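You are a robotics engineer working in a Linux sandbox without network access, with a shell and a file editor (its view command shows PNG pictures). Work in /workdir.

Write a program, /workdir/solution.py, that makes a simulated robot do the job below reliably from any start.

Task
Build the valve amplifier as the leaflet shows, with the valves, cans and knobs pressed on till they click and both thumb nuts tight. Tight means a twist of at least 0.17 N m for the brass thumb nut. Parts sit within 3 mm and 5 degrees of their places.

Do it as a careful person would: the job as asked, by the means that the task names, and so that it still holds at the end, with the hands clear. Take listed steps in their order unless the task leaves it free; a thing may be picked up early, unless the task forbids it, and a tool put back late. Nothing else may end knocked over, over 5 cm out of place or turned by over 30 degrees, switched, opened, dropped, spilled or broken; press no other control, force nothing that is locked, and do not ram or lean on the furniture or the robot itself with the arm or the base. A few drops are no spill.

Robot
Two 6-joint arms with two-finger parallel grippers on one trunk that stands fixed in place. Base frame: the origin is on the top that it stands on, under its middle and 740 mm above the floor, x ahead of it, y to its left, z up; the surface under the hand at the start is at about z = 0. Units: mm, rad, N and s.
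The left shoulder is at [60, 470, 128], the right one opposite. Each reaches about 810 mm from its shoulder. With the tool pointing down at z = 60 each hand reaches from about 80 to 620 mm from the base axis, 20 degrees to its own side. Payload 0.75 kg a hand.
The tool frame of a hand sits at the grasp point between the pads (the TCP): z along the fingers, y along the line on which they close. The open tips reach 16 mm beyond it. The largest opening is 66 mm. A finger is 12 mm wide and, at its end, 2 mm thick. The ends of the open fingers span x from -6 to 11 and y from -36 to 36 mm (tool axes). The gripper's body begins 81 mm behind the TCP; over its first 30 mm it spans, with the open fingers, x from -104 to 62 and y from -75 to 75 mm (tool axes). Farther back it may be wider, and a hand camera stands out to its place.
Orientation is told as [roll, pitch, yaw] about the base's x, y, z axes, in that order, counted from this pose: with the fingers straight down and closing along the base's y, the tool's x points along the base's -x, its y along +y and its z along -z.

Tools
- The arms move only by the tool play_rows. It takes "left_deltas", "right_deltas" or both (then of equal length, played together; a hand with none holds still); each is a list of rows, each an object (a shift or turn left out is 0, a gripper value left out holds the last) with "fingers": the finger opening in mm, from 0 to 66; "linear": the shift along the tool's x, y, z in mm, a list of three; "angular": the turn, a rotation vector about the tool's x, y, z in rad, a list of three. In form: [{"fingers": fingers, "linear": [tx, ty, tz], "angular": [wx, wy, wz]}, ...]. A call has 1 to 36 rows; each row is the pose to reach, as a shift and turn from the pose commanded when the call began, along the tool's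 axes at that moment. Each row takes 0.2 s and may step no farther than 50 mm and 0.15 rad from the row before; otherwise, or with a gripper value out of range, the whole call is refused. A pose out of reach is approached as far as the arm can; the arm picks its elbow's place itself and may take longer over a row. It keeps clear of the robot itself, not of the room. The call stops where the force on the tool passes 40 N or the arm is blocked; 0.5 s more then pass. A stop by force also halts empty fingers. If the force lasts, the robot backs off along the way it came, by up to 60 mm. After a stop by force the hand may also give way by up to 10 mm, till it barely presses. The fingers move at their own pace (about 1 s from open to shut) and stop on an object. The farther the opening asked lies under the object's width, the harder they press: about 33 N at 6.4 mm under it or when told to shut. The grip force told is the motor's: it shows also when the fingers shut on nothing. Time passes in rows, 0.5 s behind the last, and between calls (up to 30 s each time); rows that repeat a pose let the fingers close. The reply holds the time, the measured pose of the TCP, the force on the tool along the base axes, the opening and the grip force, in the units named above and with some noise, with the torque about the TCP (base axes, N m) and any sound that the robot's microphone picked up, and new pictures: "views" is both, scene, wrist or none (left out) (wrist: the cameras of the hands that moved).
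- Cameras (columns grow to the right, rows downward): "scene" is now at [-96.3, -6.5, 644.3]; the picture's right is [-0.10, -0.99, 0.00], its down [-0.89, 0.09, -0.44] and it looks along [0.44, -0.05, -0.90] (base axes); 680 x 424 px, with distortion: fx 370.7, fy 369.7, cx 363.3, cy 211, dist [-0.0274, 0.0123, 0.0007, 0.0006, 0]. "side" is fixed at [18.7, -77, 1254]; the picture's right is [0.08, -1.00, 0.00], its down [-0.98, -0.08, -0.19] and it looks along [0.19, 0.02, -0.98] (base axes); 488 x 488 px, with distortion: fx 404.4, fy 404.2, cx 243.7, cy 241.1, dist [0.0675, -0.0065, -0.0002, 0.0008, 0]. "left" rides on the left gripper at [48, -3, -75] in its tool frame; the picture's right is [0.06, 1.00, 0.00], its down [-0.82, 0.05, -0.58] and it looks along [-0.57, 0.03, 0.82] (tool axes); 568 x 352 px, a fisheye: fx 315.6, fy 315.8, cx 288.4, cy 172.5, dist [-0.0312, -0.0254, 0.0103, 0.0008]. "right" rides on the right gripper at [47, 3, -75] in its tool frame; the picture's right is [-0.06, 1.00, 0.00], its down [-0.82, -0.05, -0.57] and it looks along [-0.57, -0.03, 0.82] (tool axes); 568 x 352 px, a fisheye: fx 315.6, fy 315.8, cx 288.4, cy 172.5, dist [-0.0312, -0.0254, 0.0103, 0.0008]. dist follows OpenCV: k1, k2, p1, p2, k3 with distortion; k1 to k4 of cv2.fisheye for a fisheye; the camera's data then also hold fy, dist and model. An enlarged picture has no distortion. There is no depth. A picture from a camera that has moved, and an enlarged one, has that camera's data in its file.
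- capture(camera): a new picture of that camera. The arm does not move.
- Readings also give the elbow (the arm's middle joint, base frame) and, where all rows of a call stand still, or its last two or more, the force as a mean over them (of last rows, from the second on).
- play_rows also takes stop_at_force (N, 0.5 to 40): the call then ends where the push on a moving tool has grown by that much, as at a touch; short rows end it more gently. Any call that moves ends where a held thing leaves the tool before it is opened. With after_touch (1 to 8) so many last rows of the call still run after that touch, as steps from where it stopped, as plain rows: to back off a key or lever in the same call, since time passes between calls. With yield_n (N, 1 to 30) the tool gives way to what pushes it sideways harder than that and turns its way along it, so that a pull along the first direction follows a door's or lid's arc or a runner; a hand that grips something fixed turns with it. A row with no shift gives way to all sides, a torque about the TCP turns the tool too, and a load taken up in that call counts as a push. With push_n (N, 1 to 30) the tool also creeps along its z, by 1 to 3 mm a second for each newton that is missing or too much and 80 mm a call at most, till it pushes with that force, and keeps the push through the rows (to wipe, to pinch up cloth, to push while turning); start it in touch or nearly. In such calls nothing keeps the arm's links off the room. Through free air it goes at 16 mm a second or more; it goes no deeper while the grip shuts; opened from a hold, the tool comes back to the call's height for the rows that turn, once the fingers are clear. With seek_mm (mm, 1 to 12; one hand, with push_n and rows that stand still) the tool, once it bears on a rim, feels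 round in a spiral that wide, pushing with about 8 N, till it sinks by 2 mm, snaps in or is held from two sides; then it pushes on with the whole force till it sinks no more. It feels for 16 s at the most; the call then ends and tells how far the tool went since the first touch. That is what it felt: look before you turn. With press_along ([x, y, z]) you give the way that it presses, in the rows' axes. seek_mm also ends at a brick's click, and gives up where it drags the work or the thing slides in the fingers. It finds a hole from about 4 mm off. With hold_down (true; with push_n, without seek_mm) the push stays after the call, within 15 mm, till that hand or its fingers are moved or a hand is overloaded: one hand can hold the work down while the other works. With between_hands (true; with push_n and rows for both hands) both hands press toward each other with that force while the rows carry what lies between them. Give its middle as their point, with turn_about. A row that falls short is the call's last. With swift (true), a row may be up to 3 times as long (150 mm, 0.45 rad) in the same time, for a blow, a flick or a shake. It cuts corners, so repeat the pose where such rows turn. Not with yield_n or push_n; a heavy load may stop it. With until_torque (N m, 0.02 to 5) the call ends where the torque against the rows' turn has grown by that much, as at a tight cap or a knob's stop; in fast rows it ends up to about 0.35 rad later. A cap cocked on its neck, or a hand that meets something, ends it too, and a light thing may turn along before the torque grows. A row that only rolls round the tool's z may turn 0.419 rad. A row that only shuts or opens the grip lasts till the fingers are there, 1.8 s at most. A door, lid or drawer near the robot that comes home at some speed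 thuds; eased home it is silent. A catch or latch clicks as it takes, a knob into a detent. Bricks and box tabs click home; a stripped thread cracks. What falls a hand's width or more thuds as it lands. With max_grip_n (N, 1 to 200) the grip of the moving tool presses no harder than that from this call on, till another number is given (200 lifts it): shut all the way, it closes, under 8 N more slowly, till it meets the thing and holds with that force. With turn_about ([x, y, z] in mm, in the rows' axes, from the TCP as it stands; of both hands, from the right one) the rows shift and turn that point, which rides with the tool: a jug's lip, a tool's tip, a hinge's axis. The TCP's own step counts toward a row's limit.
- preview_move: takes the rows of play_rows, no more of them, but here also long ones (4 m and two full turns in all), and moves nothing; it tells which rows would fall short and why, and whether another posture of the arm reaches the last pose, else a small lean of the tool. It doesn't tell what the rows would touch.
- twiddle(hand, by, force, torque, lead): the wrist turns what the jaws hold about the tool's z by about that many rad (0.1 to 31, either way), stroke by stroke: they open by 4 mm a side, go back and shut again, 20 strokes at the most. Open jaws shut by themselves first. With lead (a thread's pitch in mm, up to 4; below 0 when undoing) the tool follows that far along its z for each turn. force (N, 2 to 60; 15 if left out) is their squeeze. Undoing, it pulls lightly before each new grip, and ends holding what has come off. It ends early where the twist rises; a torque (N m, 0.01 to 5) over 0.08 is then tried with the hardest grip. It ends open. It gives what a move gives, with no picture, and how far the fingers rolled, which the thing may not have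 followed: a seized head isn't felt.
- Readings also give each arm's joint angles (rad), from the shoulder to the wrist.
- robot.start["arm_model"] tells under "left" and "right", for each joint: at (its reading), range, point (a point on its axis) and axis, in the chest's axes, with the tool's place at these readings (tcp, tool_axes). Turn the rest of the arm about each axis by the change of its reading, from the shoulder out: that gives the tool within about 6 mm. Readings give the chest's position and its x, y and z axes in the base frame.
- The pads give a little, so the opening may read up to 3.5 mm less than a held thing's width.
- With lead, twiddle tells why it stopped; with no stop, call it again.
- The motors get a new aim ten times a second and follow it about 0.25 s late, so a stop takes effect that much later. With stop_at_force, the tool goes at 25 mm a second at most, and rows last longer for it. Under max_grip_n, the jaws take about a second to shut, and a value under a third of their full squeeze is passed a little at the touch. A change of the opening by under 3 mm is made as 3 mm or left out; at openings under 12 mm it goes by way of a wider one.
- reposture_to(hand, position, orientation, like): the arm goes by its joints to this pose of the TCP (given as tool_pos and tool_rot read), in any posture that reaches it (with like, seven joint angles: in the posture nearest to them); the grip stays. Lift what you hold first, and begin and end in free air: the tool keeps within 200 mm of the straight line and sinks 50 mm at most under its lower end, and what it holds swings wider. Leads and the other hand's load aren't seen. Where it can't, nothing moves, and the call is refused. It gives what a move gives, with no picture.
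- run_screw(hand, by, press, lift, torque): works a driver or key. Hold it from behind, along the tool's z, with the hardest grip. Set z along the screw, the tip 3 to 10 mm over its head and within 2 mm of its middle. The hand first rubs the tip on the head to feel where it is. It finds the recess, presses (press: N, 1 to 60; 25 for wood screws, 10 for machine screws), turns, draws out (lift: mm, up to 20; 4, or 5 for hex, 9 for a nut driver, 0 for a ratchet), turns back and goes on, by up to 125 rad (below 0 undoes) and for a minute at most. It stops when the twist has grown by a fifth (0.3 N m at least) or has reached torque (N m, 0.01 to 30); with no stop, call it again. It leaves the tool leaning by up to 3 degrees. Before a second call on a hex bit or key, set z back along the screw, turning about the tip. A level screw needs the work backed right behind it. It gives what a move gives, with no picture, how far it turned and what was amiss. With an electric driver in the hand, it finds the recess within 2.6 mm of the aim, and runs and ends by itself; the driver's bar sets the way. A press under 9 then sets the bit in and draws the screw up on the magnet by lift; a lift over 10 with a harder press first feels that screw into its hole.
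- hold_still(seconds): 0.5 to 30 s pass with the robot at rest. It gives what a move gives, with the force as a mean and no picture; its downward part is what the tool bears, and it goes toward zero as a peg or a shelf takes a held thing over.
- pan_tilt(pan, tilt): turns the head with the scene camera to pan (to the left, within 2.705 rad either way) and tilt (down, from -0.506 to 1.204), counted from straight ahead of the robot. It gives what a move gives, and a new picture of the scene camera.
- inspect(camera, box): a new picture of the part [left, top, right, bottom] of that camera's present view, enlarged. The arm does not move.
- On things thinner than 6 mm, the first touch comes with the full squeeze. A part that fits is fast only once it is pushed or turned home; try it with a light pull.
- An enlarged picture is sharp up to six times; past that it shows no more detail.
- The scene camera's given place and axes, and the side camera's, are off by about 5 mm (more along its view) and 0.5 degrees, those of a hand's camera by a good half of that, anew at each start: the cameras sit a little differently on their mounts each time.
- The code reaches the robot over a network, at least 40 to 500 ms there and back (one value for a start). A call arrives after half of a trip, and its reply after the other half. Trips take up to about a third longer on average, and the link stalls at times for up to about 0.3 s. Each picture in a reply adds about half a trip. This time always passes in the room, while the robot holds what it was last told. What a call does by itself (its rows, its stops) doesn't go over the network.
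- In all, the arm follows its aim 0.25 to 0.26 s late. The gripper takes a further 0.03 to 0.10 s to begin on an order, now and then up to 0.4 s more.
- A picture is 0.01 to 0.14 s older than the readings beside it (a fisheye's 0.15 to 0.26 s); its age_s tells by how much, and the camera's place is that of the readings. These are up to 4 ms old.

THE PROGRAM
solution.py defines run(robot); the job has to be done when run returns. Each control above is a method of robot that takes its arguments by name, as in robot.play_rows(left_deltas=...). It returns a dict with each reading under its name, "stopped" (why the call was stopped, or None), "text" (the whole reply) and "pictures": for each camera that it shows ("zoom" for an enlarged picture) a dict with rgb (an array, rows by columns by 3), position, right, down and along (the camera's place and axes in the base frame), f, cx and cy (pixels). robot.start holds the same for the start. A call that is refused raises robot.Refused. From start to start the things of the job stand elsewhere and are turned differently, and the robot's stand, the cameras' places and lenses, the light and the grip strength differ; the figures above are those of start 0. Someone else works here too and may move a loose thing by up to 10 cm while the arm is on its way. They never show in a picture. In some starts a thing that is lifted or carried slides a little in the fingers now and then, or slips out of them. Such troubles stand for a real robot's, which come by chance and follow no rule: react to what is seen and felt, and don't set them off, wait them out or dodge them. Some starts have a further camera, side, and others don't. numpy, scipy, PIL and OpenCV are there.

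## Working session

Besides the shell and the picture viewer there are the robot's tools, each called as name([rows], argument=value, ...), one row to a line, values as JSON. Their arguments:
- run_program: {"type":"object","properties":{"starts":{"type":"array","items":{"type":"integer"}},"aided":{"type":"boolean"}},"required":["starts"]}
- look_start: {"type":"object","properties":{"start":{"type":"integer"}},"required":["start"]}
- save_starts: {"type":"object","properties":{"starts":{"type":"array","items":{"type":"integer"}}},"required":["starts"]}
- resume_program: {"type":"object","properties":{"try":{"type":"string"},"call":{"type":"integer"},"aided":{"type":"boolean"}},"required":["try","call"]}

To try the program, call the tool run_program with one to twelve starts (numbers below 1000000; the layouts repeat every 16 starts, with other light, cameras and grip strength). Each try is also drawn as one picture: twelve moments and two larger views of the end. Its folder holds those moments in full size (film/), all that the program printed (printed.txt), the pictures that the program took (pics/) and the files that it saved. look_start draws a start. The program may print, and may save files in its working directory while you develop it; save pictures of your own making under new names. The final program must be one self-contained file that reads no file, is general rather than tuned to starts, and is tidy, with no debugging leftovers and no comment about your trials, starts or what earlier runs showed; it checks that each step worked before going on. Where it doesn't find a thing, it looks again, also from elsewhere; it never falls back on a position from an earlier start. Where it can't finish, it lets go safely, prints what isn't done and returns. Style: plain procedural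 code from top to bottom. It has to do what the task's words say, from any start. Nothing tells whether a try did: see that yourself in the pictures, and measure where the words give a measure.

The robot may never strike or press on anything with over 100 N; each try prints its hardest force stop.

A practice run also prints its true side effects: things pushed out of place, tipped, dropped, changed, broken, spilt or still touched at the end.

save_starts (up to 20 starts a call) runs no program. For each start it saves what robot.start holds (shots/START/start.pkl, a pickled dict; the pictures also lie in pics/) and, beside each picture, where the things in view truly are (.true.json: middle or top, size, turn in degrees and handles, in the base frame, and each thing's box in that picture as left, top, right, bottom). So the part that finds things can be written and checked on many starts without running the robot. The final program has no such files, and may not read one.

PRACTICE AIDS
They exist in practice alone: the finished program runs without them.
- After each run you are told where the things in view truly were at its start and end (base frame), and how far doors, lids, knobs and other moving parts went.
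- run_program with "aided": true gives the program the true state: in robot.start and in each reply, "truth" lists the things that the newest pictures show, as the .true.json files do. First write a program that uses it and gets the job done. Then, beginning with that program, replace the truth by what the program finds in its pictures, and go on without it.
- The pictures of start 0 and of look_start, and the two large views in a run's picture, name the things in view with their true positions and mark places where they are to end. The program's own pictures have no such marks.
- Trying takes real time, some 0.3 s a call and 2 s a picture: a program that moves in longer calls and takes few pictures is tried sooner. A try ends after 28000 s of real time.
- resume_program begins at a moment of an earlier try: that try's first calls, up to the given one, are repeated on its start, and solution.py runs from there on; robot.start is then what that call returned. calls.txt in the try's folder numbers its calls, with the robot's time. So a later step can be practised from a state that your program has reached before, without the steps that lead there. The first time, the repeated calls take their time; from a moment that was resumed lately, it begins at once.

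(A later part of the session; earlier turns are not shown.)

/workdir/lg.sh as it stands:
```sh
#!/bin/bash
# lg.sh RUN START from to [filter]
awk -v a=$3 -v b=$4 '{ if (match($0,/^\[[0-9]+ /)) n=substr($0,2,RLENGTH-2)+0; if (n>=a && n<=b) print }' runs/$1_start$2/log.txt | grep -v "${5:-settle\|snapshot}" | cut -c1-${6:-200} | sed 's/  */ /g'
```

View /workdir/v/a.png

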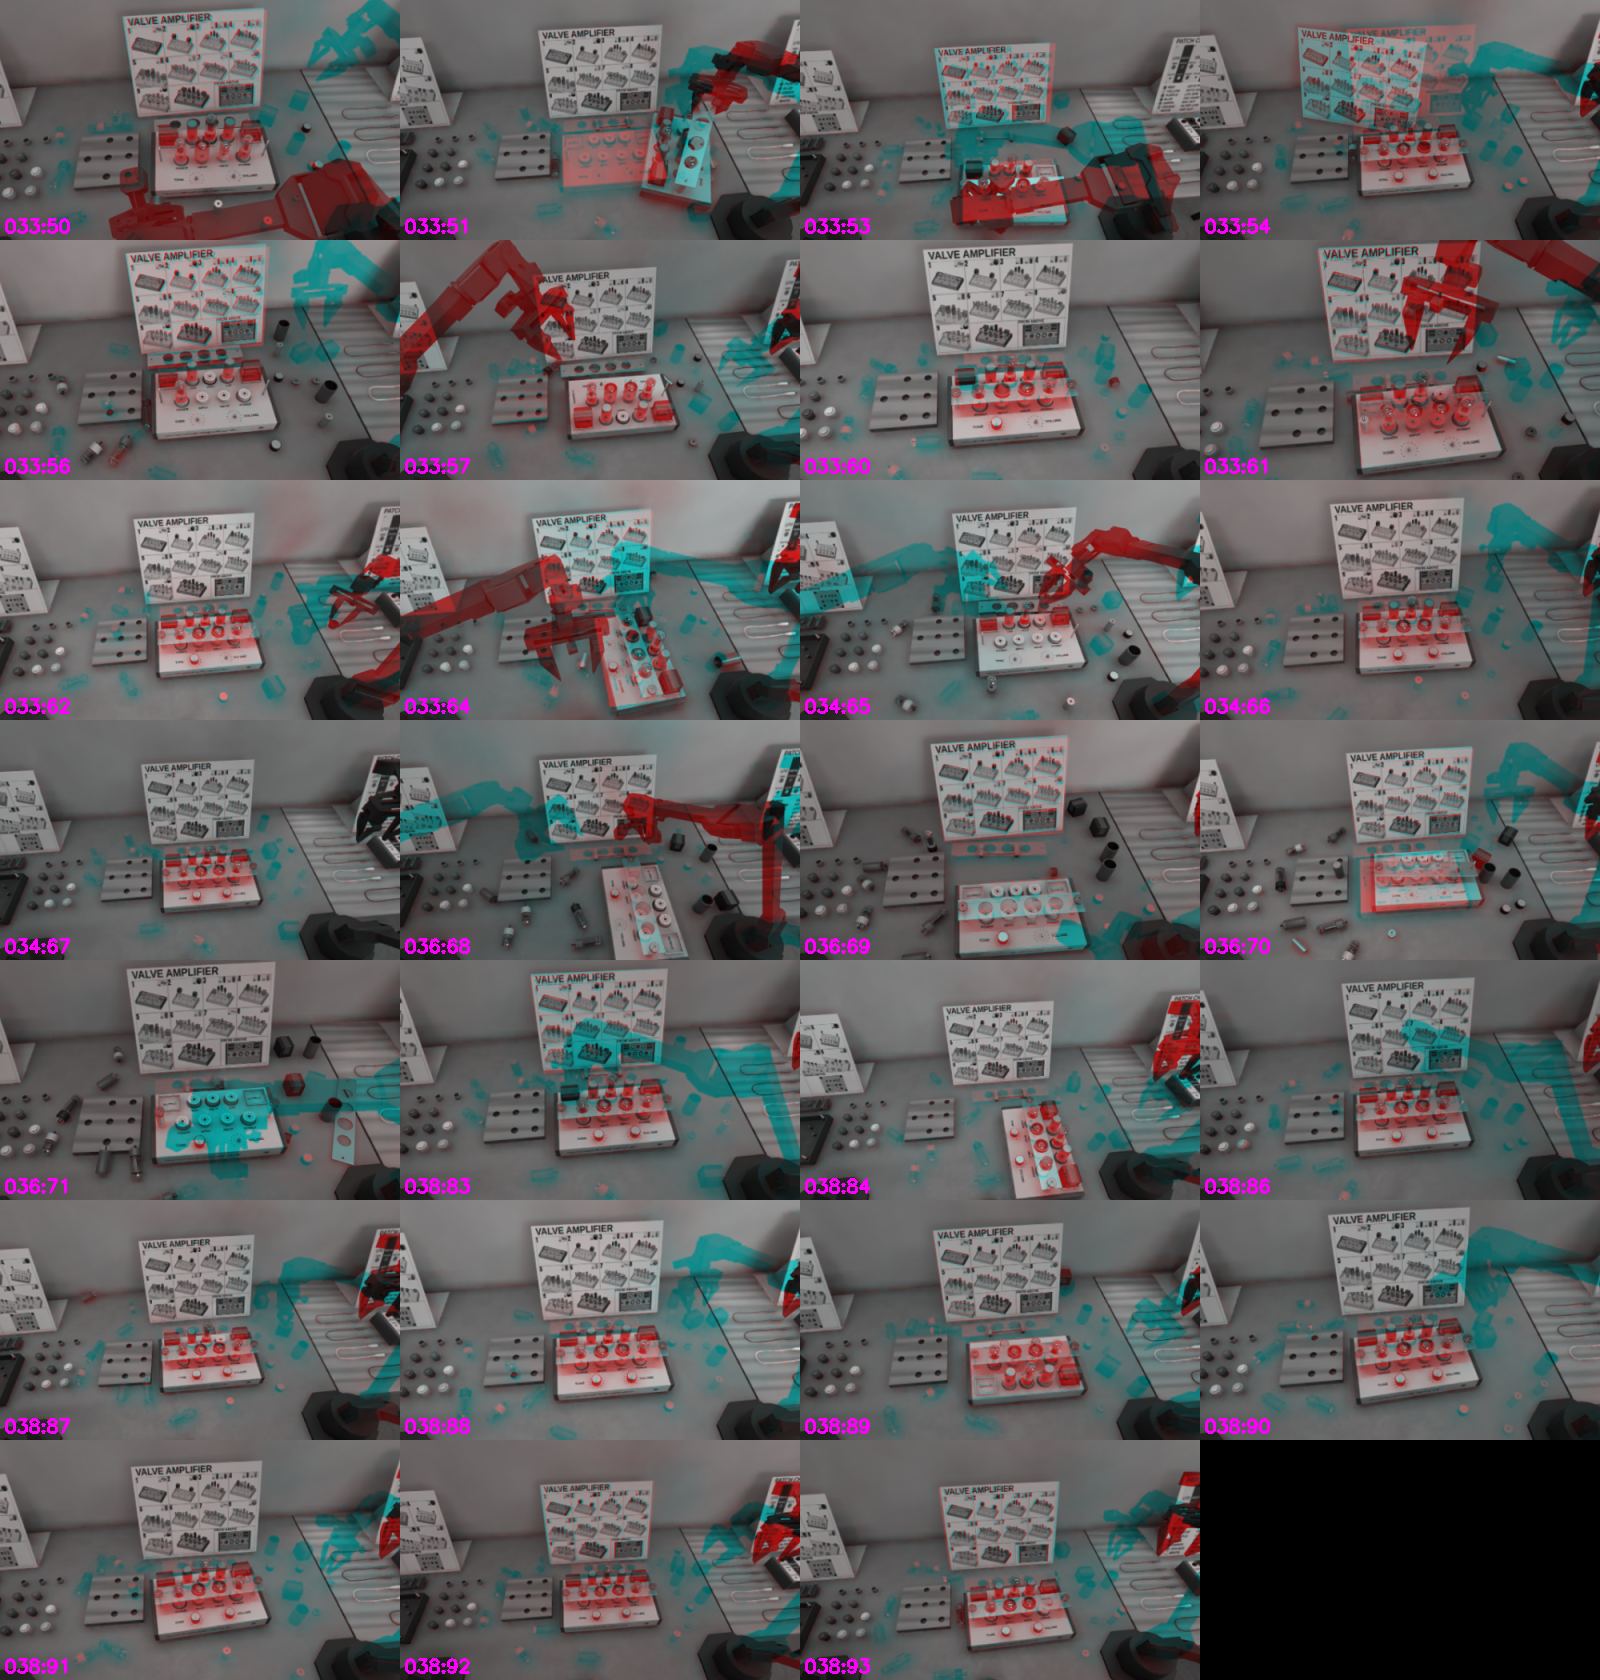

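```bash
cd /workdir && cat > lf.py <<'E'
"""when did the leaflet move: shift of its title between film frames"""
import sys,glob,cv2,numpy as np
for a in sys.argv[1:]:
    r,s=a.split(':'); fs=sorted(glob.glob(f'runs/{r}_start{s}/film/*.png'))
    ims=[cv2.imread(f,0) for f in fs]; out=[]
    orb=cv2.SIFT_create(); m=np.zeros_like(ims[0]); m[:150,230:480]=255
    k0,d0=orb.detectAndCompute(ims[2],m)
    for f,im in zip(fs[3:],ims[3:]):
        k,d=orb.detectAndCompute(im,None); ms=[x for x,y in cv2.BFMatcher().knnMatch(d0,d,k=2) if x.distance<.7*y.distance]
        dd=np.array([np.subtract(k[x.trainIdx].pt,k0[x.queryIdx].pt) for x in ms])
        out.append(f.split('_')[-1][:-4]+':%.1f'%(np.median(np.hypot(*dd.T)) if len(dd)>5 else 99))
    print(a,' '.join(out))
E
python3 lf.py 042:121 042:118 040:102 033:54 033:53 033:56 033:50 038:83 038:93 038:92; for r in 024 028 029 032 037; do for d in runs/${r}_start*; do python3 lf.py $r:${d##*start} 2>/dev/null | awk '{print $1,$NF}'; done; done | tr '\n' ';'; grep -n "def refine" -A32 src/46_fit.py | cut -d- -f2- | cut -c1-150; cat dev.py | head -60
```

```text
042:121 208s:0.0 343s:8.2 557s:8.0 862s:8.8 1117s:8.2 1376s:8.0 1606s:8.4 1978s:8.0 2413s:8.0
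042:118 285s:0.2 463s:0.2 715s:0.2 1041s:2.3 1285s:3.2 1591s:3.3 2069s:3.2 2551s:245.0 3023s:99.0
040:102 234s:0.0 374s:0.1 579s:0.0 793s:0.1 1033s:0.3 1273s:0.3 1566s:0.3 1925s:0.3 2338s:1.9
033:54 319s:0.0 545s:0.0 845s:0.0 1224s:0.0 1528s:2.9 1912s:2.9 2490s:2.7 3061s:2.8 3646s:67.0
033:53 396s:0.0 818s:0.0 1140s:0.0 1557s:0.0 1932s:0.0 2674s:0.0 3657s:6.9 4056s:6.8 4568s:6.9
033:56 272s:2.4 384s:2.7 626s:2.6 942s:2.7 1439s:2.6 1692s:2.7 2087s:2.9 2477s:2.1 3008s:3.1
033:50 231s:2.2 412s:2.4 567s:2.2 878s:2.3 1150s:2.6 1427s:2.4 1763s:2.4 2070s:2.4 2477s:2.4
038:83 284s:0.0 457s:0.0 898s:0.0 1108s:0.0 1545s:0.0 1904s:0.0 2341s:2.9 3203s:2.2 3402s:2.6
038:93 324s:0.0 506s:0.0 778s:0.0 1110s:0.0 1367s:0.0 1683s:2.0 2300s:2.2 2859s:2.0 3468s:2.1
038:92 269s:0.0 427s:0.0 658s:0.0 905s:0.0 1188s:0.0 1463s:0.0 1806s:0.0 2230s:2.1 2646s:2.1
024:0 1961s:0.3;024:1 2192s:0.3;024:2 1897s:0.6;024:3 549s:0.3;024:4 1797s:0.3;024:5 395s:0.3;024:6 1289s:0.2;024:7 507s:0.3;028:0 4537s:0.3;028:1 4012s:0.3;028:2 3171s:0.3;028:3 3200s:0.3;028:4 840s:0.3;028:5 4269s:0.3;028:6 4554s:0.3;028:7 4749s:2.7;029:10 165s:0.2;029:11 2457s:0.3;029:8 1963s:0.3;029:9 2560s:9.0;032:12 2021s:0.3;032:13 2064s:0.2;032:14 2211s:0.3;032:15 3017s:1.7;032:39 2120s:0.3;032:40 2768s:0.3;032:41 2164s:9.5;032:42 2179s:0.2;032:43 1935s:0.3;032:48 2125s:0.3;032:49 2065s:0.3;032:52 2599s:0.3;037:72 1880s:0.3;037:73 1908s:5.3;037:74 2507s:0.3;037:75 2170s:0.3;037:76 1853s:0.3;037:77 2200s:0.2;037:78 2205s:0.3;037:79 2054s:0.3;037:80 2329s:0.3;037:81 1896s:0.3;037:82 2339s:0.3;037:85 1921s:0.3;134:def refine(views, pieces, start, pivot, doubt, reaches=(2.0, 1.5, 1.0, 0.7, 0.5, 0.3, 0.3)):
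    """Fit a pose to the edges in these patches. Gives it with a score from 0 to 1 for each patch.

    `doubt` tells how far the pose may be off: a shift and a turn in the frame `pivot`."""
    change, pose, local = np.zeros(6), start, inverse(pivot) @ start
    for reach in reaches:
        nudged = pivot @ np.array([from_vector(change + d) for d in np.diag([1e-3] * 6)]) @ local
        normal, pull, scores = np.diag(np.power(doubt, -2.0)), -change * np.power(doubt, -2.0), []
        for view in views:
            line = outline(view, pieces, pose)
            spread = max(reach * view.scale, 0.9)
            offsets, sure = edge_offsets(view, line, pose, spread)
            moves = project(view, apply(nudged, line.points)) - project(view, apply(pose, line.points))
            slopes = (moves * line.inward).sum(-1) / 1e-3
            weights = sure * line.weights / spread ** 2
            normal, pull = normal + (slopes * weights) @ slopes.T, pull + slopes @ (weights * offsets)
            scores.append(sure @ line.weights / (line.weights.sum() + 5))
        change = change + np.linalg.solve(normal, pull)
        pose = pivot @ from_vector(change) @ local
    return pose, np.array(scores)


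"""dev wrapper: logging, state snapshots"""
import os; os.environ['OPENBLAS_NUM_THREADS']='1'
import sys,pickle,time,copy,numpy as np,cv2,re,traceback
cv2.setNumThreads(1)
sys.path.insert(0,'/workdir')
import amp
from amp import S
np.set_printoptions(precision=2,suppress=True,linewidth=220)
N=[0]; LOG=[None]; T0=time.time()
def fmt(a): return '%.2f'%a if isinstance(a,(float,np.floating)) else str(a)
def note(*a):
    if LOG[0] is None: print(*map(fmt,a)); return
    LOG[0].write('[%d %.0fs] '%(N[0],S.now['clock'])+' '.join(map(fmt,a))+'\n'); LOG[0].flush()
amp.SEARCH_LIMIT=[9999]; amp.note=note; amp.traceback=traceback; amp.print=lambda *a: note('PRINT',*a)
BY={k.name:k for k in amp.KINDS}
LIMIT=[1100]; CHAOS=[]; HAZARD=[1/35]; RND=np.random.default_rng()
READ=re.compile(r'^(clock|left_|right_|chest|head pan|truth|(left|right) joints allow)')
def extra(r): return ' | '.join(l for l in r['text'].split('\n') if not READ.match(l) and l!=r['stopped'])
class Wrap:
    def __init__(s,robot,start=None): s.r=robot; s.start=start or robot.start; s.Refused=robot.Refused; s.f=open('acts.txt','w'); s.truth=robot.start.get('truth')
    def __getattr__(s,name):
        def call(**k):
            h='left' if 'left_deltas' in k else 'right'
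            if name=='play_rows' and CHAOS and S.arms[h].held and len(S.fitted) in CHAOS and set(k)=={h+'_deltas'} and 'fingers' not in k[h+'_deltas'][0] and S.now[h+'_gripper_force']>15 and not (S.arms[h].held.kind.plugs_in and len(k[h+'_deltas'])in(4,6) and S.now[h+'_contact_force'][2]>4):
                rows=k[h+'_deltas']; hit=np.flatnonzero(RND.random(len(rows))<HAZARD[0])
                if len(hit):
                    CHAOS.remove(len(S.fitted)); rows=[dict(r) for r in rows[:hit[0]+2]]; rows[hit[0]]['fingers']=min(S.now[h+'_gripper_width']+9,66)
                    plain(**{h+'_deltas':rows}); r=dict(plain(**{h+'_deltas':[{'fingers':0.}]})); r['stopped']='fake: the held thing left the tool'
                    note('CHAOS',S.arms[h].held.kind.name,h,r[h+'_tool_pos']); return r
            return plain(**k)
        def plain(**k):
            if time.process_time()>LIMIT[0]: raise KeyboardInterrupt('cpu limit')
            try: r=getattr(s.r,name)(**k)
            except s.r.Refused as e: s.f.write(f'REFUSED {name} {e}\n'); s.f.flush(); raise
            N[0]+=1
            if r.get('truth'): s.truth=r['truth']
            h=k.get('hand') or ('left' if 'left_deltas' in k else 'right')
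            kk={a:(len(b) if 'deltas' in a else b) for a,b in k.items() if a not in('position','orientation','like')}
            if h+'_deltas' in k and 'fingers' in k[h+'_deltas'][0]: kk['fingers']=round(k[h+'_deltas'][0]['fingers'],1)
            t=f"{N[0]} {name} {kk}"
            if h+'_tool_pos' in r: t+=f" t={r['clock']} p={r[h+'_tool_pos']} F={r[h+'_contact_force']} w={r[h+'_gripper_width']} g={r[h+'_gripper_force']} stop={str(r['stopped'])[:75]} {extra(r)}"
            s.f.write(t+'\n'); s.f.flush()
            return r
        return call
def begin(robot):
    LOG[0]=open('log.txt','w'); return Wrap(robot)
def strip(r): return {k:v for k,v in r.items() if k!='pictures'}
def snap(name):
    d={k:v for k,v in vars(S).items() if k not in('robot','overview')}; d['now']=strip(d['now'])
    pickle.dump((N[0],d,S.robot.start),open(f'{name}.pkl','wb')); note('snapshot',name,N[0])
def restore(path,robot=None):
    N[0],d,start=pickle.load(open(path,'rb')); vars(S).update(d)
    for p in S.loose+[a.held for a in S.arms.values() if a.held]: p.kind=BY[p.kind.name]
    for k,v in dict(tried_grips=[],clicks=0,mistaken=[],tight=False,tried_in_seat=False).items(): vars(S).setdefault(k,v)
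    S.fitted=[(BY[k.name],s) for k,s in S.fitted]
    if robot: LOG[0]=open('log.txt','w'); S.robot=Wrap(robot,start)
    else: S.robot=amp.Record(start=start)
def keep(name,obj): pickle.dump(obj,open(name+'.pkl','wb'))

def crop(view,pts,size=220,margin=12,gam=.75,marks=()):
```

```bash
cd /workdir && sed -n 60,140p dev.py | cut -c1-260; cat src/40_camera.py; sed -n 1,133p src/46_fit.py
```

```text
def crop(view,pts,size=220,margin=12,gam=.75,marks=()):
    px=amp.project(view,pts); m=margin*amp.pixels_per_mm(view,np.mean(pts,0))
    lo,hi=np.maximum(px.min(0)-m,0),np.minimum(px.max(0)+m,view.rgb.shape[1::-1]); k=size/max((hi-lo).max(),9); lo=(lo+hi)/2-size/2/k
    im=cv2.GaussianBlur(view.rgb,(0,0),max(.4/k,.1)) if k<1 else view.rgb
    im=cv2.warpAffine(im,np.c_[k*np.eye(2),-k*lo],(size,size),flags=cv2.INTER_CUBIC); im=(255*np.clip(im/220,0,1)**gam).astype(np.uint8)
    for P,col in marks:
        if len(P):
            for p in (amp.project(view,P)-lo)*k: cv2.circle(im,tuple(int(np.clip(a,-999,9999)*16) for a in p),13,col,-1,cv2.LINE_AA,4)
    return im
def line(view,pieces,pose):
    v=amp.Record(**vars(view)); v.tint=view.rgb; v.covers=[amp.silhouette(v,p) for p in v.hidden_by]; return amp.apply(pose,amp.outline(v,pieces,pose).points)
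def draw(view,kind,pose,size=220,margin=10,text=''):
    im=crop(view,amp.apply(pose,np.concatenate([p.points for p in kind.shape])),size,margin,marks=[(line(view,kind.shape,pose),(0,255,0))])
    cv2.putText(im,text,(2,12),0,.45,(255,0,255)); return im
import os
def seen(name,views,kind,pose):
    if LOG[0] is None or pose is None: return
    os.makedirs('seen',exist_ok=True)
    for i,v in enumerate(views):
        cv2.imwrite(f'seen/{N[0]:04d}_{name}{i}.jpg',draw(v,kind,pose,300,14,f'{N[0]} {name} {v.camera}')[...,::-1])
    pickle.dump(([amp.Record(**{**vars(v),'rgb':cv2.imencode('.jpg',v.rgb,[1,97])[1]}) for v in views],kind.name,pose,S.white,getattr(S,'table_tint',None)),open(f'seen/{N[0]:04d}_{name}.pkl','wb'))
amp.seen=seen; amp.snap=snap
def unseen(path):
    views,name,pose,S.white,S.table_tint=pickle.load(open(path,'rb'))
    for v in views: v.rgb=cv2.imdecode(v.rgb,1)
    return views,BY[name],pose
def truth(name,near=None):
    ts=[t for t in S.robot.truth or [] if name in t['name']]
    if near is not None and ts:
        d=S.chassis0[:3,3]-[*S.robot.start['truth'][0]['centre'][:2],0]; ts=[min(ts,key=lambda t:amp.length(t['centre']+d-near))]
    return [(t['centre'],t['tilt']) for t in ts]
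TOSS=[]; TOSS_LEAN=[1.1]; _hover=amp.hover
def hover(hand,kind,seat):
    from amp import shift,turn,Y,Z,DOWN,motors_for,joint_room,tool_now,obstacles,room_on_the_way,travel,set_fingers,opening
    if len(S.fitted) not in TOSS: return _hover(hand,kind,seat)
    TOSS.remove(len(S.fitted)); a=tool_now(hand)[:3,3]; b=(S.chassis@seat)[:3,3]
    for i in range(500):
        p=a+(b-a)*RND.uniform(0.1,0.9)+RND.normal(0,15,3); p[2]=RND.uniform(70,120)+kind.grip*.5+i*.3
        t=shift(*p)@turn(Z,RND.uniform(0,6.3))@turn(Y,RND.uniform(.4,1)*TOSS_LEAN[0])@DOWN@turn(Z,RND.uniform(0,6.3))
        q=motors_for(hand,t)
        if joint_room(q)>.05 and room_on_the_way(hand,t,obstacles())>15: break
    travel(hand,q); held=S.arms[hand].held; S.arms[hand].held=None
    set_fingers(hand,min(opening(hand)+12,66)); set_fingers(hand,0); S.arms[hand].held=held
    note('CHAOS',kind.name,hand,p.tolist()); amp.lose_hold(hand)
amp.hover=hover
LAST=[18]
# ---------------------------------------------------------------- cameras

SCENE = "scene"
WORK_AREA = [(-50, -400, 0), (-50, 380, 0), (720, -600, 60), (720, 420, 60), (150, -560, 60), (150, 420, 60)]


def given_pose(picture):
    u, _, v = np.linalg.svd(np.column_stack([picture["right"], picture["down"], picture["along"]]))
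    return frame(u @ v, picture["position"])


def camera_pose(camera, given=None):
    """The true pose of a camera: now, or when it was said to be at `given`."""
    if camera == SCENE:
        return S.scene_pose
    arm = S.arms[camera]
    motors = motors_now(camera) if given is None else solve_joints(camera, given @ inverse(arm.given_mount))
    return tool_pose(camera, motors) @ arm.mount


def raw_pixels(camera, rays):
    """Where rays in a camera's frame fall in its plain, distorted picture."""
    lens = S.robot.start["pictures"][camera]
    off_axis = np.maximum(length(rays[:, :2]), 1e-9)
    angle = np.arctan2(off_axis, rays[:, 2])
    radius = angle if lens.get("model") == "fisheye" else np.tan(np.minimum(angle, 1.05))
    radius = radius * (1 + lens["dist"][0] * radius ** 2 + lens["dist"][1] * radius ** 4)
    return rays[:, :2] * (lens["f"] * radius / off_axis)[:, None] + (lens["cx"], lens["cy"])


def box_round(camera, points):
    """The part of a camera's picture that holds these points."""
    pixels = raw_pixels(camera, apply(inverse(camera_pose(camera)), points))
    size = S.robot.start["pictures"][camera]["rgb"].shape[1::-1]
    return np.clip(pixels.min(0), 0, size), np.clip(pixels.max(0), 0, size)


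def enlarge(camera, low, high):
    if (high - low).min() < 8:
        raise Trouble(f"the place is out of the {camera} camera's view")
    box = [int(v) for v in (*np.floor(low), *np.ceil(high))]
    picture = act("inspect", camera=camera, box=box)["pictures"]["zoom"]
    given = given_pose(picture)
    return Record(camera=camera, rgb=picture["rgb"], f=picture["f"], centre=np.array([picture["cx"], picture["cy"]]),
                  given=given, pose=camera_pose(camera, given), hidden_by=hand_hulls(camera))


def look(camera, points):
    """An enlarged picture that shows these points."""
    return enlarge(camera, *box_round(camera, np.asarray(points, float)))


def panorama(points, tiles=3, f=1000.0):
    """One sharp picture from the scene camera, put together from enlarged ones."""
    low, high = box_round(SCENE, np.asarray(points, float))
    size = (high - low) / tiles
    parts = [enlarge(SCENE, np.maximum(low + size * cell - 2, low), np.minimum(low + size * np.add(cell, 1) + 2, high))
             for cell in np.ndindex(tiles, tiles)]
    corners = np.array([(np.array([(0, 0), p.rgb.shape[1::-1]]) - p.centre) * f / p.f for p in parts]).reshape(-1, 2)
    centre = -np.floor(corners.min(0))
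    width, height = np.ceil(corners.max(0) + centre).astype(int)
    rgb = np.zeros((height, width, 3), np.uint8)
    for part in parts:
        scale = f / part.f
        matrix = np.column_stack([scale * np.eye(2), centre - scale * part.centre])
        warped = cv2.warpAffine(part.rgb, matrix, (width, height))
        shown = cv2.warpAffine(np.uint8(part.rgb.any(-1)), matrix, (width, height), flags=cv2.INTER_NEAREST)
        inside = cv2.erode(shown, np.ones((3, 3))) > 0
        rgb[inside] = warped[inside]
    return Record(camera=SCENE, rgb=rgb, f=f, centre=centre, pose=S.scene_pose, hidden_by=[])


def project(view, points, pose=None):
    local = apply(inverse(view.pose if pose is None else pose), points)
    return view.f * local[..., :2] / np.maximum(local[..., 2:], 1.0) + view.centre


def on_level(view, pixels, z):
    """The points at height z that these pixels show."""
    flat = (np.asarray(pixels, float) - view.centre) / view.f
    rays = np.concatenate([flat, np.ones_like(flat[..., :1])], -1) @ view.pose[:3, :3].T
    return view.pose[:3, 3] + rays * ((z - view.pose[2, 3]) / np.minimum(rays[..., 2:], -1e-3))


def pixels_per_mm(view, point):
    return view.f / max(apply(inverse(view.pose), point)[2], 1.0)


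def cube(centre, half):
    return np.asarray(centre, float) + np.multiply(half, 2 * np.array(list(np.ndindex(2, 2, 2))) - 1)


# ---------------------------------------------------------------- fitting shapes to pictures

DIRECTIONS = 12


def tint_of(rgb):
    red, green, blue = np.log(np.moveaxis(rgb, -1, 0) + np.float32(0.04))
    return np.stack([red - green, blue - green, (red + green + blue) / 3], -1)


def patch(view, points, detail):
    """The part of a view round these points, at most `detail` pixels a mm, as edge and colour maps."""
    pixels = project(view, points)
    size = view.rgb.shape[1::-1]
    low, high = np.clip(pixels.min(0), 0, size).astype(int), np.clip(pixels.max(0) + 1, 0, size).astype(int)
    scale = pixels_per_mm(view, np.mean(points, 0))
    shrink = min(1.0, detail / scale)
    if (high - low).min() * shrink < 8:
        return None
    crop = view.rgb[low[1]:high[1], low[0]:high[0]]
    rgb = cv2.resize(np.float32(crop / S.white[view.camera]), None, fx=shrink, fy=shrink, interpolation=cv2.INTER_AREA)
    smooth = cv2.GaussianBlur(rgb, (0, 0), 0.9)
    down, across = np.gradient(smooth, axis=(0, 1))
    xx, xy, yy = (across * across).sum(-1), (across * down).sum(-1), (down * down).sum(-1)
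    slopes = np.array([np.sqrt(abs(xx * c * c + 2 * xy * c * s + yy * s * s))
                       for c, s, _ in circle(1, 0, around(DIRECTIONS) / 2).astype(np.float32)])
    edges = np.maximum(slopes - np.roll(slopes, DIRECTIONS // 2, 0) - 0.004, 0)
    edges *= cv2.erode(np.uint8(rgb.any(-1)), np.ones((7, 7)))
    part = Record(camera=view.camera, pose=view.pose, f=view.f * shrink, scale=scale * shrink,
                  centre=(view.centre - low + 0.5) * shrink - 0.5, edges=edges / (edges + 0.012), tint=tint_of(smooth))
    part.covers = [silhouette(part, points) for points in view.hidden_by]
    return part


def likeness(tint, colour):
    """From 0 to 1: how well these tints match a colour."""
    if colour == ANY:
        return np.ones(tint.shape[:-1], np.float32)
    middle, spread = np.float32(COLOURS[colour])
    return 1 / (1 + (((tint - middle) / spread) ** 2).sum(-1) ** 2)


def hull_of(pixels):
    return cv2.convexHull(np.float32(pixels), returnPoints=False)[:, 0]


def silhouette(view, points):
    pixels = project(view, points)
    return pixels[hull_of(pixels)]


def sides_of(corners):
    return np.concatenate([corners[1:], corners[:1]]) - corners


def within(pixels, corners, margin=0.0):
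    """Which pixels lie inside a convex hull by more than the margin."""
    inward = unit(sides_of(corners))[:, ::-1] * (-1, 1)
    return (inward @ pixels.T - (corners * inward).sum(1)[:, None]).min(0) > margin


def outline(view, pieces, pose, spacing=2.5):
    """Points on the edges that a thing shows, with each one's inward direction in the picture."""
    eye = apply(inverse(pose), view.pose[:3, 3])
    shown = []
    for part in pieces:
        middle = part.points.mean(0)
        if part.facing is None or unit(eye - middle) @ part.facing > 0.12:
            pixels = project(view, apply(pose, part.points))
            ring = hull_of(pixels)
            shown.append((part, length(eye - middle), part.points[ring], pixels[ring]))
    rows = [np.zeros((0, 8))]
    for part, far, corners, pixels in shown:
        sides = sides_of(pixels)
        marks = np.append(0, length(sides).cumsum())
        count = int(marks[-1] * far / view.f / spacing) + 4
        at = (np.arange(count) + 0.5) * marks[-1] / count
        side = np.searchsorted(marks, at) - 1
        share = ((at - marks[side]) / np.diff(marks)[side])[:, None]
        points, inward = corners[side] + share * sides_of(corners)[side], unit(sides[side])[:, ::-1] * (-1, 1)
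        rows.append(np.column_stack([points, inward, np.full((count, 3), (part.colour, part.weight, far))]))
    rows = np.concatenate(rows)
    seen = project(view, apply(pose, rows[:, :3]))
    clear = ((seen > 2) & (seen < np.array(view.tint.shape[1::-1]) - 3)).all(1)
    own_covers = [(far, pixels) for part, far, _, pixels in shown if part.solid]
    for far, cover in [(-1, cover) for cover in view.covers] + own_covers:
        clear &= (rows[:, 7] <= far) | ~within(seen, cover, -1.0)
    rows = rows[clear]
    return Record(points=rows[:, :3], inward=rows[:, 3:5], colours=rows[:, 5].astype(int), weights=rows[:, 6],
                  direction=np.round(heading(rows[:, 3:5]) * DIRECTIONS / np.pi).astype(int) % DIRECTIONS)


def inset(view):
    """How many pixels inside an edge its colour is read."""
    return 1.6 + 0.3 * view.scale


def nearest_pixel(image, pixels):
    height, width = image.shape[:2]
    rounded = (pixels + 0.5).astype(int)
    return np.clip(rounded[..., 1], 0, height - 1), np.clip(rounded[..., 0], 0, width - 1)


def rough_scores(view, pieces, pose, shifts):
    """How well a pose fits a picture after each of many shifts, give or take a millimetre or two."""
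    if not hasattr(view, "wide_edges"):
        view.wide_edges = np.array([cv2.blur(cv2.dilate(e, np.ones((3, 3))), (3, 3)) for e in view.edges])
        view.likeness = np.array([likeness(view.tint, colour) for colour in range(len(COLOURS) + 1)])
    line = outline(view, pieces, pose, 4.0)
    back = inverse(view.pose)
    local = np.float32(apply(back @ pose, line.points)) + np.float32(shifts @ back[:3, :3].T)[:, None]
    pixels = local[..., :2] * (np.float32(view.f) / np.maximum(local[..., 2:], 1)) + np.float32(view.centre)
    edge = view.wide_edges[(line.direction, *nearest_pixel(view.tint, pixels))]
    inside = pixels + np.float32((inset(view) + 1) * line.inward)
    colour = view.likeness[(line.colours, *nearest_pixel(view.tint, inside))]
    return (edge * (0.2 + 0.8 * colour)) @ line.weights / (line.weights.sum() + 3)


def edge_offsets(view, line, pose, reach):
    """For each outline point: how far inward the matching edge lies, and how sure that is."""
    steps = np.arange(-int(3 * reach) - 2, int(3 * reach) + 3)
    pixels = project(view, apply(pose, line.points))[:, None] + steps[:, None] * line.inward[:, None]
    layers = np.broadcast_to(line.direction[:, None], pixels.shape[:2])
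    edge = ndimage.map_coordinates(view.edges, [layers, pixels[..., 1], pixels[..., 0]], order=1)
    before, here, after = edge[:, :-2], edge[:, 1:-1], edge[:, 2:]
    offsets = steps[1:-1] + np.clip(0.5 * (after - before) / np.maximum(2 * here - before - after, 1e-6), -0.5, 0.5)
    sure = here * (here > before) * (here >= after) * np.exp(-0.5 * (offsets / reach) ** 2)
    tint = view.tint[nearest_pixel(view.tint, pixels[:, 1:-1] + inset(view) * line.inward[:, None])]
    for colour in np.unique(line.colours):
        sure[line.colours == colour] *= 0.2 + 0.8 * likeness(tint[line.colours == colour], colour)
    return (sure ** 2 * offsets).sum(1) / ((sure ** 2).sum(1) + 1e-9), sure.max(1, initial=0)
```

```bash
cd /workdir && ./lg.sh 042 121 60 175 "settle\|snap\|reached" 200 | grep -v survey | awk '{t=$2; gsub(/[s\]]/,"",t); if (t+0>190 && t+0<350) print}'; grep survey runs/042_start121/log.txt | head -1; ./lg.sh 042 118 300 700 "settle\|snap\|reached" 200 | grep  "=====\|grip \|travel"| awk '{t=$2; gsub(/[s\]]/,"",t); if (t+0>715 && t+0<1285) print}' | grep "=====\|grip\|\[ *[56][0-9][0-9]"; grep survey runs/042_start118/log.txt | head -1; ls runs/042_start118/pics | head -70 | tr '\n' ' '
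```

```text
[111 204s] last look 0.35 [ 0.09 0.25 -0.22]
[115 210s] closed right 51.80 [-17. -0.18 38.34]
[116 211s] turn 19.27 15.00 0.48 [1.09 0.67 1.09 0.28 1.58 1.02]
[116 211s] travel right [226.38 -7.84 116.93] cost 12.79 touch 0 3 [ 3.9 28. ]
[120 220s] held right [0.42 0.68] [-3.76 0.46 8.68 -0. 0.19 0. ] [0.27, 0.55, 0.55, 0.55, 0.55]
[120 220s] turn 25.36 11.47 0.57 [1.16 0.59 1.17 0.12 1.48 1.09]
[120 220s] travel right [224.45 -8.26 126.18] cost 0.00 touch 0 3 [14.75 28. ]
[123 223s] held right [0.4 0.44] [-1.81 -0.07 3.42 0. -0.04 -0. ] [0.36, 0.36, 0.36, 0.37, 0.42]
[123 223s] turn 28.34 15.00 0.54 [1.14 0.6 1.15 0.15 1.52 1.08]
[123 223s] travel right [223.51 -8.17 129.94] cost 0.00 touch 0 3 [23.54 28. ]
[126 225s] held right [0.45 0.4 ] [ 0.06 0.02 -0.23 0. 0. -0. ] [0.36, 0.37, 0.38, 0.37, 0.38]
[131 235s] lowered [-1.09 -0.34 4.57] stopped in row 3 ( [2.0, 3.4, 1.0]
[132 237s] pushed [] [-1.14 -0.09 4.47] None [0.9, 1.6, 1.8] 51.80 0
[133 253s] pushed ['seek_mm'] [-2.08 1.05 3.48] stopped in row 8 ( [1.5, 0.6, 2.2] 51.80 0
[134 258s] pushed ['rolls'] [-1.84 1.06 3.22] None [-2.7, -3.5, -2.9] 51.80 0
[135 275s] pushed ['seek_mm'] [-1. -0.65 3.61] None [-2.3, 1.0, 6.3] 51.80 0
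[135 275s] MISSED output transformer
[137 279s] turn 28.11 15.00 0.54 [1.15 0.6 1.15 0.15 1.51 1.08]
[138 280s] travel right [223.51 -8.19 129.7 ] cost 0.00 touch 0 3 [20.36 28. ]
[141 281s] held right [0.36 0.59] [-0.43 -0.05 -2.9 0. 0.21 -0. ] [0.48, 0.42, 0.4, 0.41, 0.41]
[141 281s] turn 26.48 -3.55 0.64 [ 1.22 0.53 1.25 -0.04 1.38 1.18]
[141 281s] travel right [223. -8.12 126.81] cost 0.00 touch 0 3 [26.23 28. ]
[144 284s] held right [0.33 0.61] [ 7.25 0.12 -1.79 0. -0.15 -0. ] [0.44, 0.44, 0.44, 0.44, 0.44]
[144 284s] turn 23.97 12.55 0.58 [1.16 0.59 1.18 0.1 1.46 1.1 ]
[144 284s] travel right [229.83 -8.37 123.79] cost 0.00 touch 0 3 [27.75 28. ]
[147 287s] held right [0.53 0.27] [-8.02 -0.57 4.74 -0. 0.16 0. ] [0.36, 0.4, 0.4, 0.4, 0.4]
[147 287s] turn 28.21 -3.73 0.64 [ 1.23 0.53 1.26 -0.05 1.38 1.19]
[147 287s] travel right [221.88 -7.7 128.64] cost 0.00 touch 0 3 [19.26 28. ]
[150 289s] held right [0.67 0.22] [-0.06 -0.02 0.62 0. -0. -0. ] [0.45, 0.45, 0.45, 0.45, 0.45]
[154 297s] lowered [-0.13 -1.29 -1.01] stopped in row 3 ( [1.1, 1.7, 2.1]
[155 299s] pushed [] [-0.04 -1.24 -0.91] None [0.4, 1.8, 3.1] 51.80 0
[159 305s] travel right [240.36 -12.14 190.42] cost 0.00 touch 0 3 [33.09 54. ]
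[162 308s] travel right [163.55 14.66 170.49] cost 0.00 touch 0 3 [54. 44.63]
[165 312s] examined output transformer 0.56 109.41 14 [225.81 -8.03 69.44] [-1.57 -0.01 -0.56] [-0. 0. 1.]
[165 312s] seat output transformer [-0.08 1.53 -0.56] [0. 0. 1.] 0.01
[165 312s] seat output transformer [-0.08 1.53 -0.56] [0. 0. 1.] 0.01
[165 312s] ===== 2 rectifier valve
[165 312s] travel right [ 223.48 -464.79 307.05] cost 0.00 touch 0 3 [44.63 54. ]
[166 321s] travel left [483.99 122.18 127.36] cost 0.00 touch 0 3 [54. 54.]
[169 325s] travel left [411.5 126.3 106.27] cost 0.00 touch 0 3 [54. 33.13]
[172 329s] examined rectifier valve 0.49 86.39 3 [477.19 114.32 16.34] [0.68 0.02 0.34] [-0.03 -1. -0.04]
[174 329s] grip left to move it 81.00 lean 1.57 0.04 room 18.92 5.00 6.51 cost 22.21 reach 0.23 572.83
[174 329s] travel left [472.61 75.24 82.29] cost 0.00 touch 0 3 [33.13 23.82]
[63 92s] survey [('output tr', [260, -397, 25], 0.77), ('output tr', [643, -370, 25], 0.56), ('rectifier', [477, 114, 16], 0.4), ('capacitor', [497, 307, 15], 0.59), ('capacitor', [501, 235, 15], 0.52), ('power val', [162, 260, 16], 0.7), ('power val', [130, 14, 15], 0.65), ('input val', [238, 143, 14], 0.68), ('input val', [520, 173, 14], 0.58), ('valve shi', [179, -456, 33], 0.65), ('valve shi', [479, -390, 33], 0.48), ('guard spa', [408, -444, 26], 0.47), ('guard spa', [327, -422, 26], 0.35), ('valve gua', [468, -103, 14], 0.78), ('thumb nut', [481, -303, 7], 0.62), ('thumb nut', [135, -333, 7], 0.55), ('knob', [361, -371, 9], 0.56), ('knob', [473, -480, 9], 0.5)]
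[374 770s] grip left to hand it over 21.00 lean 1.57 0.01 room 40.30 27.00 30.00 cost 1.09 reach 0.50 266.75
[424 872s] ===== 5 power valve
[433 890s] grip left to hand it over 21.00 lean 1.57 0.01 room 31.12 30.00 30.00 cost 1.12 reach 0.61 372.50
[486 1001s] ===== 6 power valve
[487 1009s] travel left [570.64 149.56 131.04] cost 0.00 touch 0 3 [54. 54.]
[490 1015s] travel left [519.25 92.59 110.99] cost 0.00 touch 0 3 [54. 48.45]
[495 1019s] grip left to hand it over 21.00 lean 1.57 0.20 room 9.59 9.59 30.00 cost 2.23 reach 0.25 572.16
[495 1019s] travel left [539.28 139.09 86.67] cost 0.00 touch 0 3 [48.45 22.36]
[508 1047s] travel left [318.3 106.75 133.8 ] cost 4.95 touch 0 3 [ 6.79 51.4 ]
[515 1061s] travel right [251.53 54.6 231.54] cost 0.00 touch 0 3 [54. 54.]
[530 1094s] travel left [234.19 459.8 304.84] cost 0.00 touch 0 3 [29.94 54. ]
[531 1100s] travel right [ 305.02 -197.59 156.76] cost 7.95 touch 0 3 [43.61 20. ]
[534 1105s] travel right [ 303.85 -197.79 161.74] cost 0.00 touch 0 3 [14.39 20. ]
[550 1137s] travel right [ 314.98 -203.59 203.12] cost 0.00 touch 0 3 [19.6 50.08]
[553 1141s] travel right [ 353.69 -262.96 169.29] cost 0.00 touch 0 3 [51.73 50.71]
[556 1146s] ===== 7 input valve
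[556 1146s] travel right [ 228.69 -481.42 304.47] cost 0.00 touch 0 3 [50.71 54. ]
[557 1154s] travel left [521.51 290.78 129.25] cost 4.95 touch 0 3 [54. 46.25]
[560 1159s] travel left [454.73 254.64 110.52] cost 0.00 touch 0 3 [46.25 43.98]
[565 1164s] grip left to hand it over 21.00 lean 1.57 0.03 room 54.00 11.42 21.74 cost 1.20 reach 0.60 484.81
[565 1164s] travel left [513.49 267.2 85.46] cost 0.00 touch 0 3 [43.98 26.84]
[576 1190s] travel left [260.68 87.02 140.65] cost 4.95 touch 0 3 [ 3.22 50.39]
[584 1208s] travel right [253.64 25.44 234.11] cost 0.00 touch 0 3 [54. 54.]
[597 1237s] travel left [234.19 459.8 304.84] cost 0.00 touch 0 3 [25.7 54. ]
[598 1243s] travel right [306.66 -79.79 136.05] cost 8.66 touch 0 3 [54. 20.]
[601 1247s] travel right [306.31 -80.66 140.19] cost 0.00 touch 0 3 [15.31 20. ]
[616 1276s] travel right [293.91 -80.8 192.31] cost 0.00 touch 0 3 [19.2 45.74]
[619 1281s] travel right [232.92 -88.91 165.72] cost 0.00 touch 0 3 [40.04 47.58]
[63 105s] survey [('output tr', [467, -353, 25], 0.71), ('output tr', [489, -505, 25], 0.59), ('rectifier', [378, 317, 16], 0.6), ('capacitor', [214, 253, 15], 0.62), ('capacitor', [378, 119, 36], 0.51), ('power val', [194, 137, 15], 0.68), ('power val', [567, 138, 15], 0.64), ('input val', [510, 286, 14], 0.66), ('input val', [113, 84, 14], 0.58), ('valve shi', [323, -363, 33], 0.55), ('valve shi', [295, -435, 33], 0.54), ('guard spa', [394, -442, 26], 0.7), ('guard spa', [452, -435, 26], 0.68), ('valve gua', [479, -82, 14], 0.77), ('thumb nut', [557, -425, 7], 0.49), ('thumb nut', [616, -421, 7], 0.49), ('knob', [200, -391, 9], 0.65), ('knob', [213, -445, 9], 0.63)]
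000_left.json 000_left.png 000_right.json 000_right.png 000_scene.json 000_scene.png 000_side.json 000_side.png 006_scene.json 006_scene.png 007_zoom.json 007_zoom.png 008_zoom.json 008_zoom.png 009_zoom.json 009_zoom.png 010_zoom.json 010_zoom.png 011_zoom.json 011_zoom.png 012_zoom.json 012_zoom.png 013_zoom.json 013_zoom.png 014_zoom.json 014_zoom.png 015_zoom.json 015_zoom.png 016_zoom.json 016_zoom.png 019_zoom.json 019_zoom.png 021_zoom.json 021_zoom.png 024_zoom.json 024_zoom.png 027_zoom.json 027_zoom.png 030_zoom.json 030_zoom.png 032_zoom.json 032_zoom.png 035_zoom.json 035_zoom.png 037_zoom.json 037_zoom.png 040_zoom.json 040_zoom.png 044_zoom.json 044_zoom.png 047_zoom.json 047_zoom.png 050_zoom.json 050_zoom.png 052_zoom.json 052_zoom.png 055_zoom.json 055_zoom.png 057_zoom.json 057_zoom.png 060_zoom.json 060_zoom.png 062_zoom.json 062_zoom.png 065_zoom.json 065_zoom.png 068_zoom.json 068_zoom.png 069_zoom.json 069_zoom.png 
```

```bash
cd /workdir && cat runs/042_start118/pics/008_zoom.json | tr -d ' \n' | cut -c1-500; echo; sed -n '5,17p;53,64p' runs/042_start118/acts.txt | cut -c1-110; cat src/50_calibrate.py | sed -n 1,200p | grep -n "def calibrate" -A40; sed -n 1,40p src/44_shapes.py
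```

```text
{"position":[-90.5,-11.2,650.6],"right":[-0.1597,-0.9872,0.0],"down":[-0.8399,0.1358,-0.5255],"along":[0.5188,-0.0839,-0.8508],"f":1074.1,"cx":904.0,"cy":105.3,"age_s":0.017}

5 pan_tilt {'pan': -0.16, 'tilt': 1.02} t=10.6 p=[231.6, -473.2, 306.6] F=[1.7, -0.4, 2.0] w=65.9 g=0.0 stop=N
6 inspect {'camera': 'scene', 'box': [113, 63, 279, 185]}
7 inspect {'camera': 'scene', 'box': [113, 180, 279, 305]}
8 inspect {'camera': 'scene', 'box': [113, 300, 279, 423]}
9 inspect {'camera': 'scene', 'box': [274, 63, 441, 185]}
10 inspect {'camera': 'scene', 'box': [274, 180, 441, 305]}
11 inspect {'camera': 'scene', 'box': [274, 300, 441, 423]}
12 inspect {'camera': 'scene', 'box': [436, 63, 602, 185]}
13 inspect {'camera': 'scene', 'box': [436, 180, 602, 305]}
14 inspect {'camera': 'scene', 'box': [436, 300, 602, 423]}
15 inspect {'camera': 'scene', 'box': [325, 157, 438, 243]}
16 play_rows {'right_deltas': 35} t=23.4 p=[216.8, -167.7, 302.7] F=[0.3, -0.2, 0.5] w=65.9 g=0.0 stop=None 
17 inspect {'camera': 'right', 'box': [150, 10, 411, 269]}
53 play_rows {'left_deltas': 29} t=104.8 p=[230.1, 469.3, 306.8] F=[2.5, 0.7, 2.2] w=65.9 g=0.0 stop=None 
54 inspect {'camera': 'scene', 'box': [325, 157, 438, 243]}
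55 inspect {'camera': 'scene', 'box': [112, 63, 279, 186]}
56 inspect {'camera': 'scene', 'box': [112, 181, 279, 306]}
57 inspect {'camera': 'scene', 'box': [112, 301, 279, 424]}
58 inspect {'camera': 'scene', 'box': [274, 63, 442, 186]}
59 inspect {'camera': 'scene', 'box': [274, 181, 442, 306]}
60 inspect {'camera': 'scene', 'box': [274, 301, 442, 424]}
61 inspect {'camera': 'scene', 'box': [437, 63, 603, 186]}
62 inspect {'camera': 'scene', 'box': [437, 181, 603, 306]}
63 inspect {'camera': 'scene', 'box': [437, 301, 603, 424]}
64 play_rows {'right_deltas': 12, 'fingers': 66.0} t=142.4 p=[479.2, -336.7, 141.1] F=[-6.9, -2.9, -2.2] w=65.
130:def calibrate_arm(hand):
131-    sightings, misses = [], np.array([np.inf])
132-    for posture in calibration_postures(hand, 9):
133-        try:
134-            travel(hand, posture)
135-            view = look(hand, apply(S.chassis, cube((0, -5, 47), (125, 105, 7))))
136-            sightings.append((view, *sight_chassis(view)[1:]))
137-        except Trouble:
138-            continue
139-        S.arms[hand].mount_readings.append(inverse(read_pose(hand)) @ view.given)
140-        S.arms[hand].given_mount = from_vector(to_vector(np.array(S.arms[hand].mount_readings)).mean(0))
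141-        misses = fit_arm(hand, sightings)
142-    while len(sightings) > 7 and misses.max() > 0.55:
143-        del sightings[misses.argmax()]
144-        misses = fit_arm(hand, sightings)
145-    park(hand)
146-    note("calibrated", hand, len(sightings), misses, np.degrees(S.arms[hand].offsets), to_vector(S.arms[hand].base))  # dev
147-    if len(sightings) < 6 or misses.mean() > 0.5 + 0.2 * S.attempts:
148-        raise Trouble(f"the {hand} arm could not be calibrated")
149-    for view, _, _ in sightings:
150-        view.pose = camera_pose(hand, view.given)
151-    S.white[hand] = np.median([plate_colour(view) for view, _, _ in sightings], 0)
152-
153-
154-def look_at_chassis():
155-    return look(SCENE, apply(S.chassis, cube((0, -5, 47), (110, 95, 7))))
156-
157-
158-def follow_chassis():
159-    """Bring the chassis's pose up to date from the dots round its dials, in case it has been pushed."""
160-    view = look_at_chassis()
161-    spots = dark_spots(view, pixels_per_mm(view, S.chassis[:3, 3]))
162-    seen = cKDTree(apply(inverse(S.chassis), on_level(view, spots[spots[:, 2] < 5, :2], PLATE_Z)))
163-
164-    def gaps(changes):
165-        x, y, yaw = np.transpose(changes)
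166-        return seen.query(apply(shift(x, y) @ turn(Z, yaw / 100), DIAL_DOTS), distance_upper_bound=2.0)[0].clip(0, 2)
167-
168-    changes = np.array(list(itertools.product(range(-25, 26), range(-25, 26), np.arange(-12, 12.1, 1.5))))
169-    change = least_squares(gaps, changes[gaps(changes).sum(1).argmin()], loss="cauchy", f_scale=0.5).x
170-    note("chassis", change, (gaps(change) < 0.7).sum(), (gaps(0 * change) < 0.7).sum())  # dev
--
175:def calibrate():
176-    """Find the chassis, then bring the scene camera and both arms into line with it."""
177-    pan, tilt = HEAD_POSES[S.attempts % len(HEAD_POSES)]
178-    S.scene_pose = given_pose(act("pan_tilt", pan=pan, tilt=tilt)["pictures"][SCENE])
179-    view = panorama(WORK_AREA)
180-    S.chassis = match_sockets(view, dark_spots(view, pixels_per_mm(view, (300, -100, 50))))[0]
181-    view = look_at_chassis()
182-    S.scene_pose = view.pose = sight_chassis(view)[0]
183-    S.white = {SCENE: plate_colour(view)}
184-    for hand in (RIGHT, LEFT):
185-        calibrate_arm(hand)
186-
187-
# ---------------------------------------------------------------- what the parts look like

ANY, RED, YELLOW, BLUE, BLACK, COPPER, BRASS, GREY, PAPER, DARK = range(10)
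# Each colour's log(red / green), log(blue / green) and log(brightness) against the chassis's
# plate: the middles, then the spreads.
COLOURS = {RED: ((0.9, 0.06, -1.0), (0.4, 0.2, 0.9)), YELLOW: ((0.12, -1.15, -0.6), (0.15, 0.55, 0.9)),
           BLUE: ((-0.38, 0.75, -0.85), (0.28, 0.33, 0.9)), BLACK: ((-0.06, 0.12, -1.7), (0.25, 0.25, 0.75)),
           COPPER: ((0.42, -0.27, -0.85), (0.2, 0.2, 0.9)), BRASS: ((0.21, -0.92, -1.0), (0.13, 0.35, 1.3)),
           GREY: ((-0.07, 0.15, -0.4), (0.13, 0.13, 1.2)), PAPER: ((0, 0.05, 0.05), (0.12, 0.2, 0.35)),
           DARK: ((0.2, -0.2, -2.2), (1.5, 1.5, 1.0))}
UP, UNDER = (0, 0, 1), (0, 0, -1)


def piece(points, colour=ANY, weight=1.0, facing=None, solid=False):
    """A convex piece of a thing. A flat one shows only from the side that it is facing."""
    return Record(points=np.asarray(points, float), colour=colour, weight=weight, facing=facing, solid=solid)


def disc(radius, z, x=0.0, y=0.0):
    return circle(radius, z, around(32)) + (x, y, 0)


def drum(radius, low, high, rounding=0.0):
    bends = np.linspace(0, np.pi / 2, 5 if rounding else 1)
    top = [disc(radius - rounding * (1 - np.cos(a)), high - rounding * (1 - np.sin(a))) for a in bends]
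    return np.concatenate([disc(radius, low)] + top)


def rounded_block(half, rounding):
    ball = unit(np.array([p for p in np.ndindex(3, 3, 3) if p != (1, 1, 1)]) - 1.0)
    return (cube((0, 0, half[2]), np.subtract(half, rounding))[:, None] + rounding * ball).reshape(-1, 3)


def part_kind(name, shape, half, height, mark, sign, grip, width=None, plugs_in=False, most_tilt=np.pi):
    """A part is looked for by its `sign`: a colour at the point `mark`, or rings of these radii on its top,
    above that point. For fitting it is held from above at the height `grip`, where it is `width` wide."""
    return Record(name=name, shape=shape, half=np.broadcast_to(half, 2), is_round=np.isscalar(half), height=height,
                  mark=np.array(mark, float), sign=sign, grip=grip, width=width or 2 * np.min(half), plugs_in=plugs_in,
                  most_tilt=most_tilt, corners=np.concatenate([part.points for part in shape]))
```

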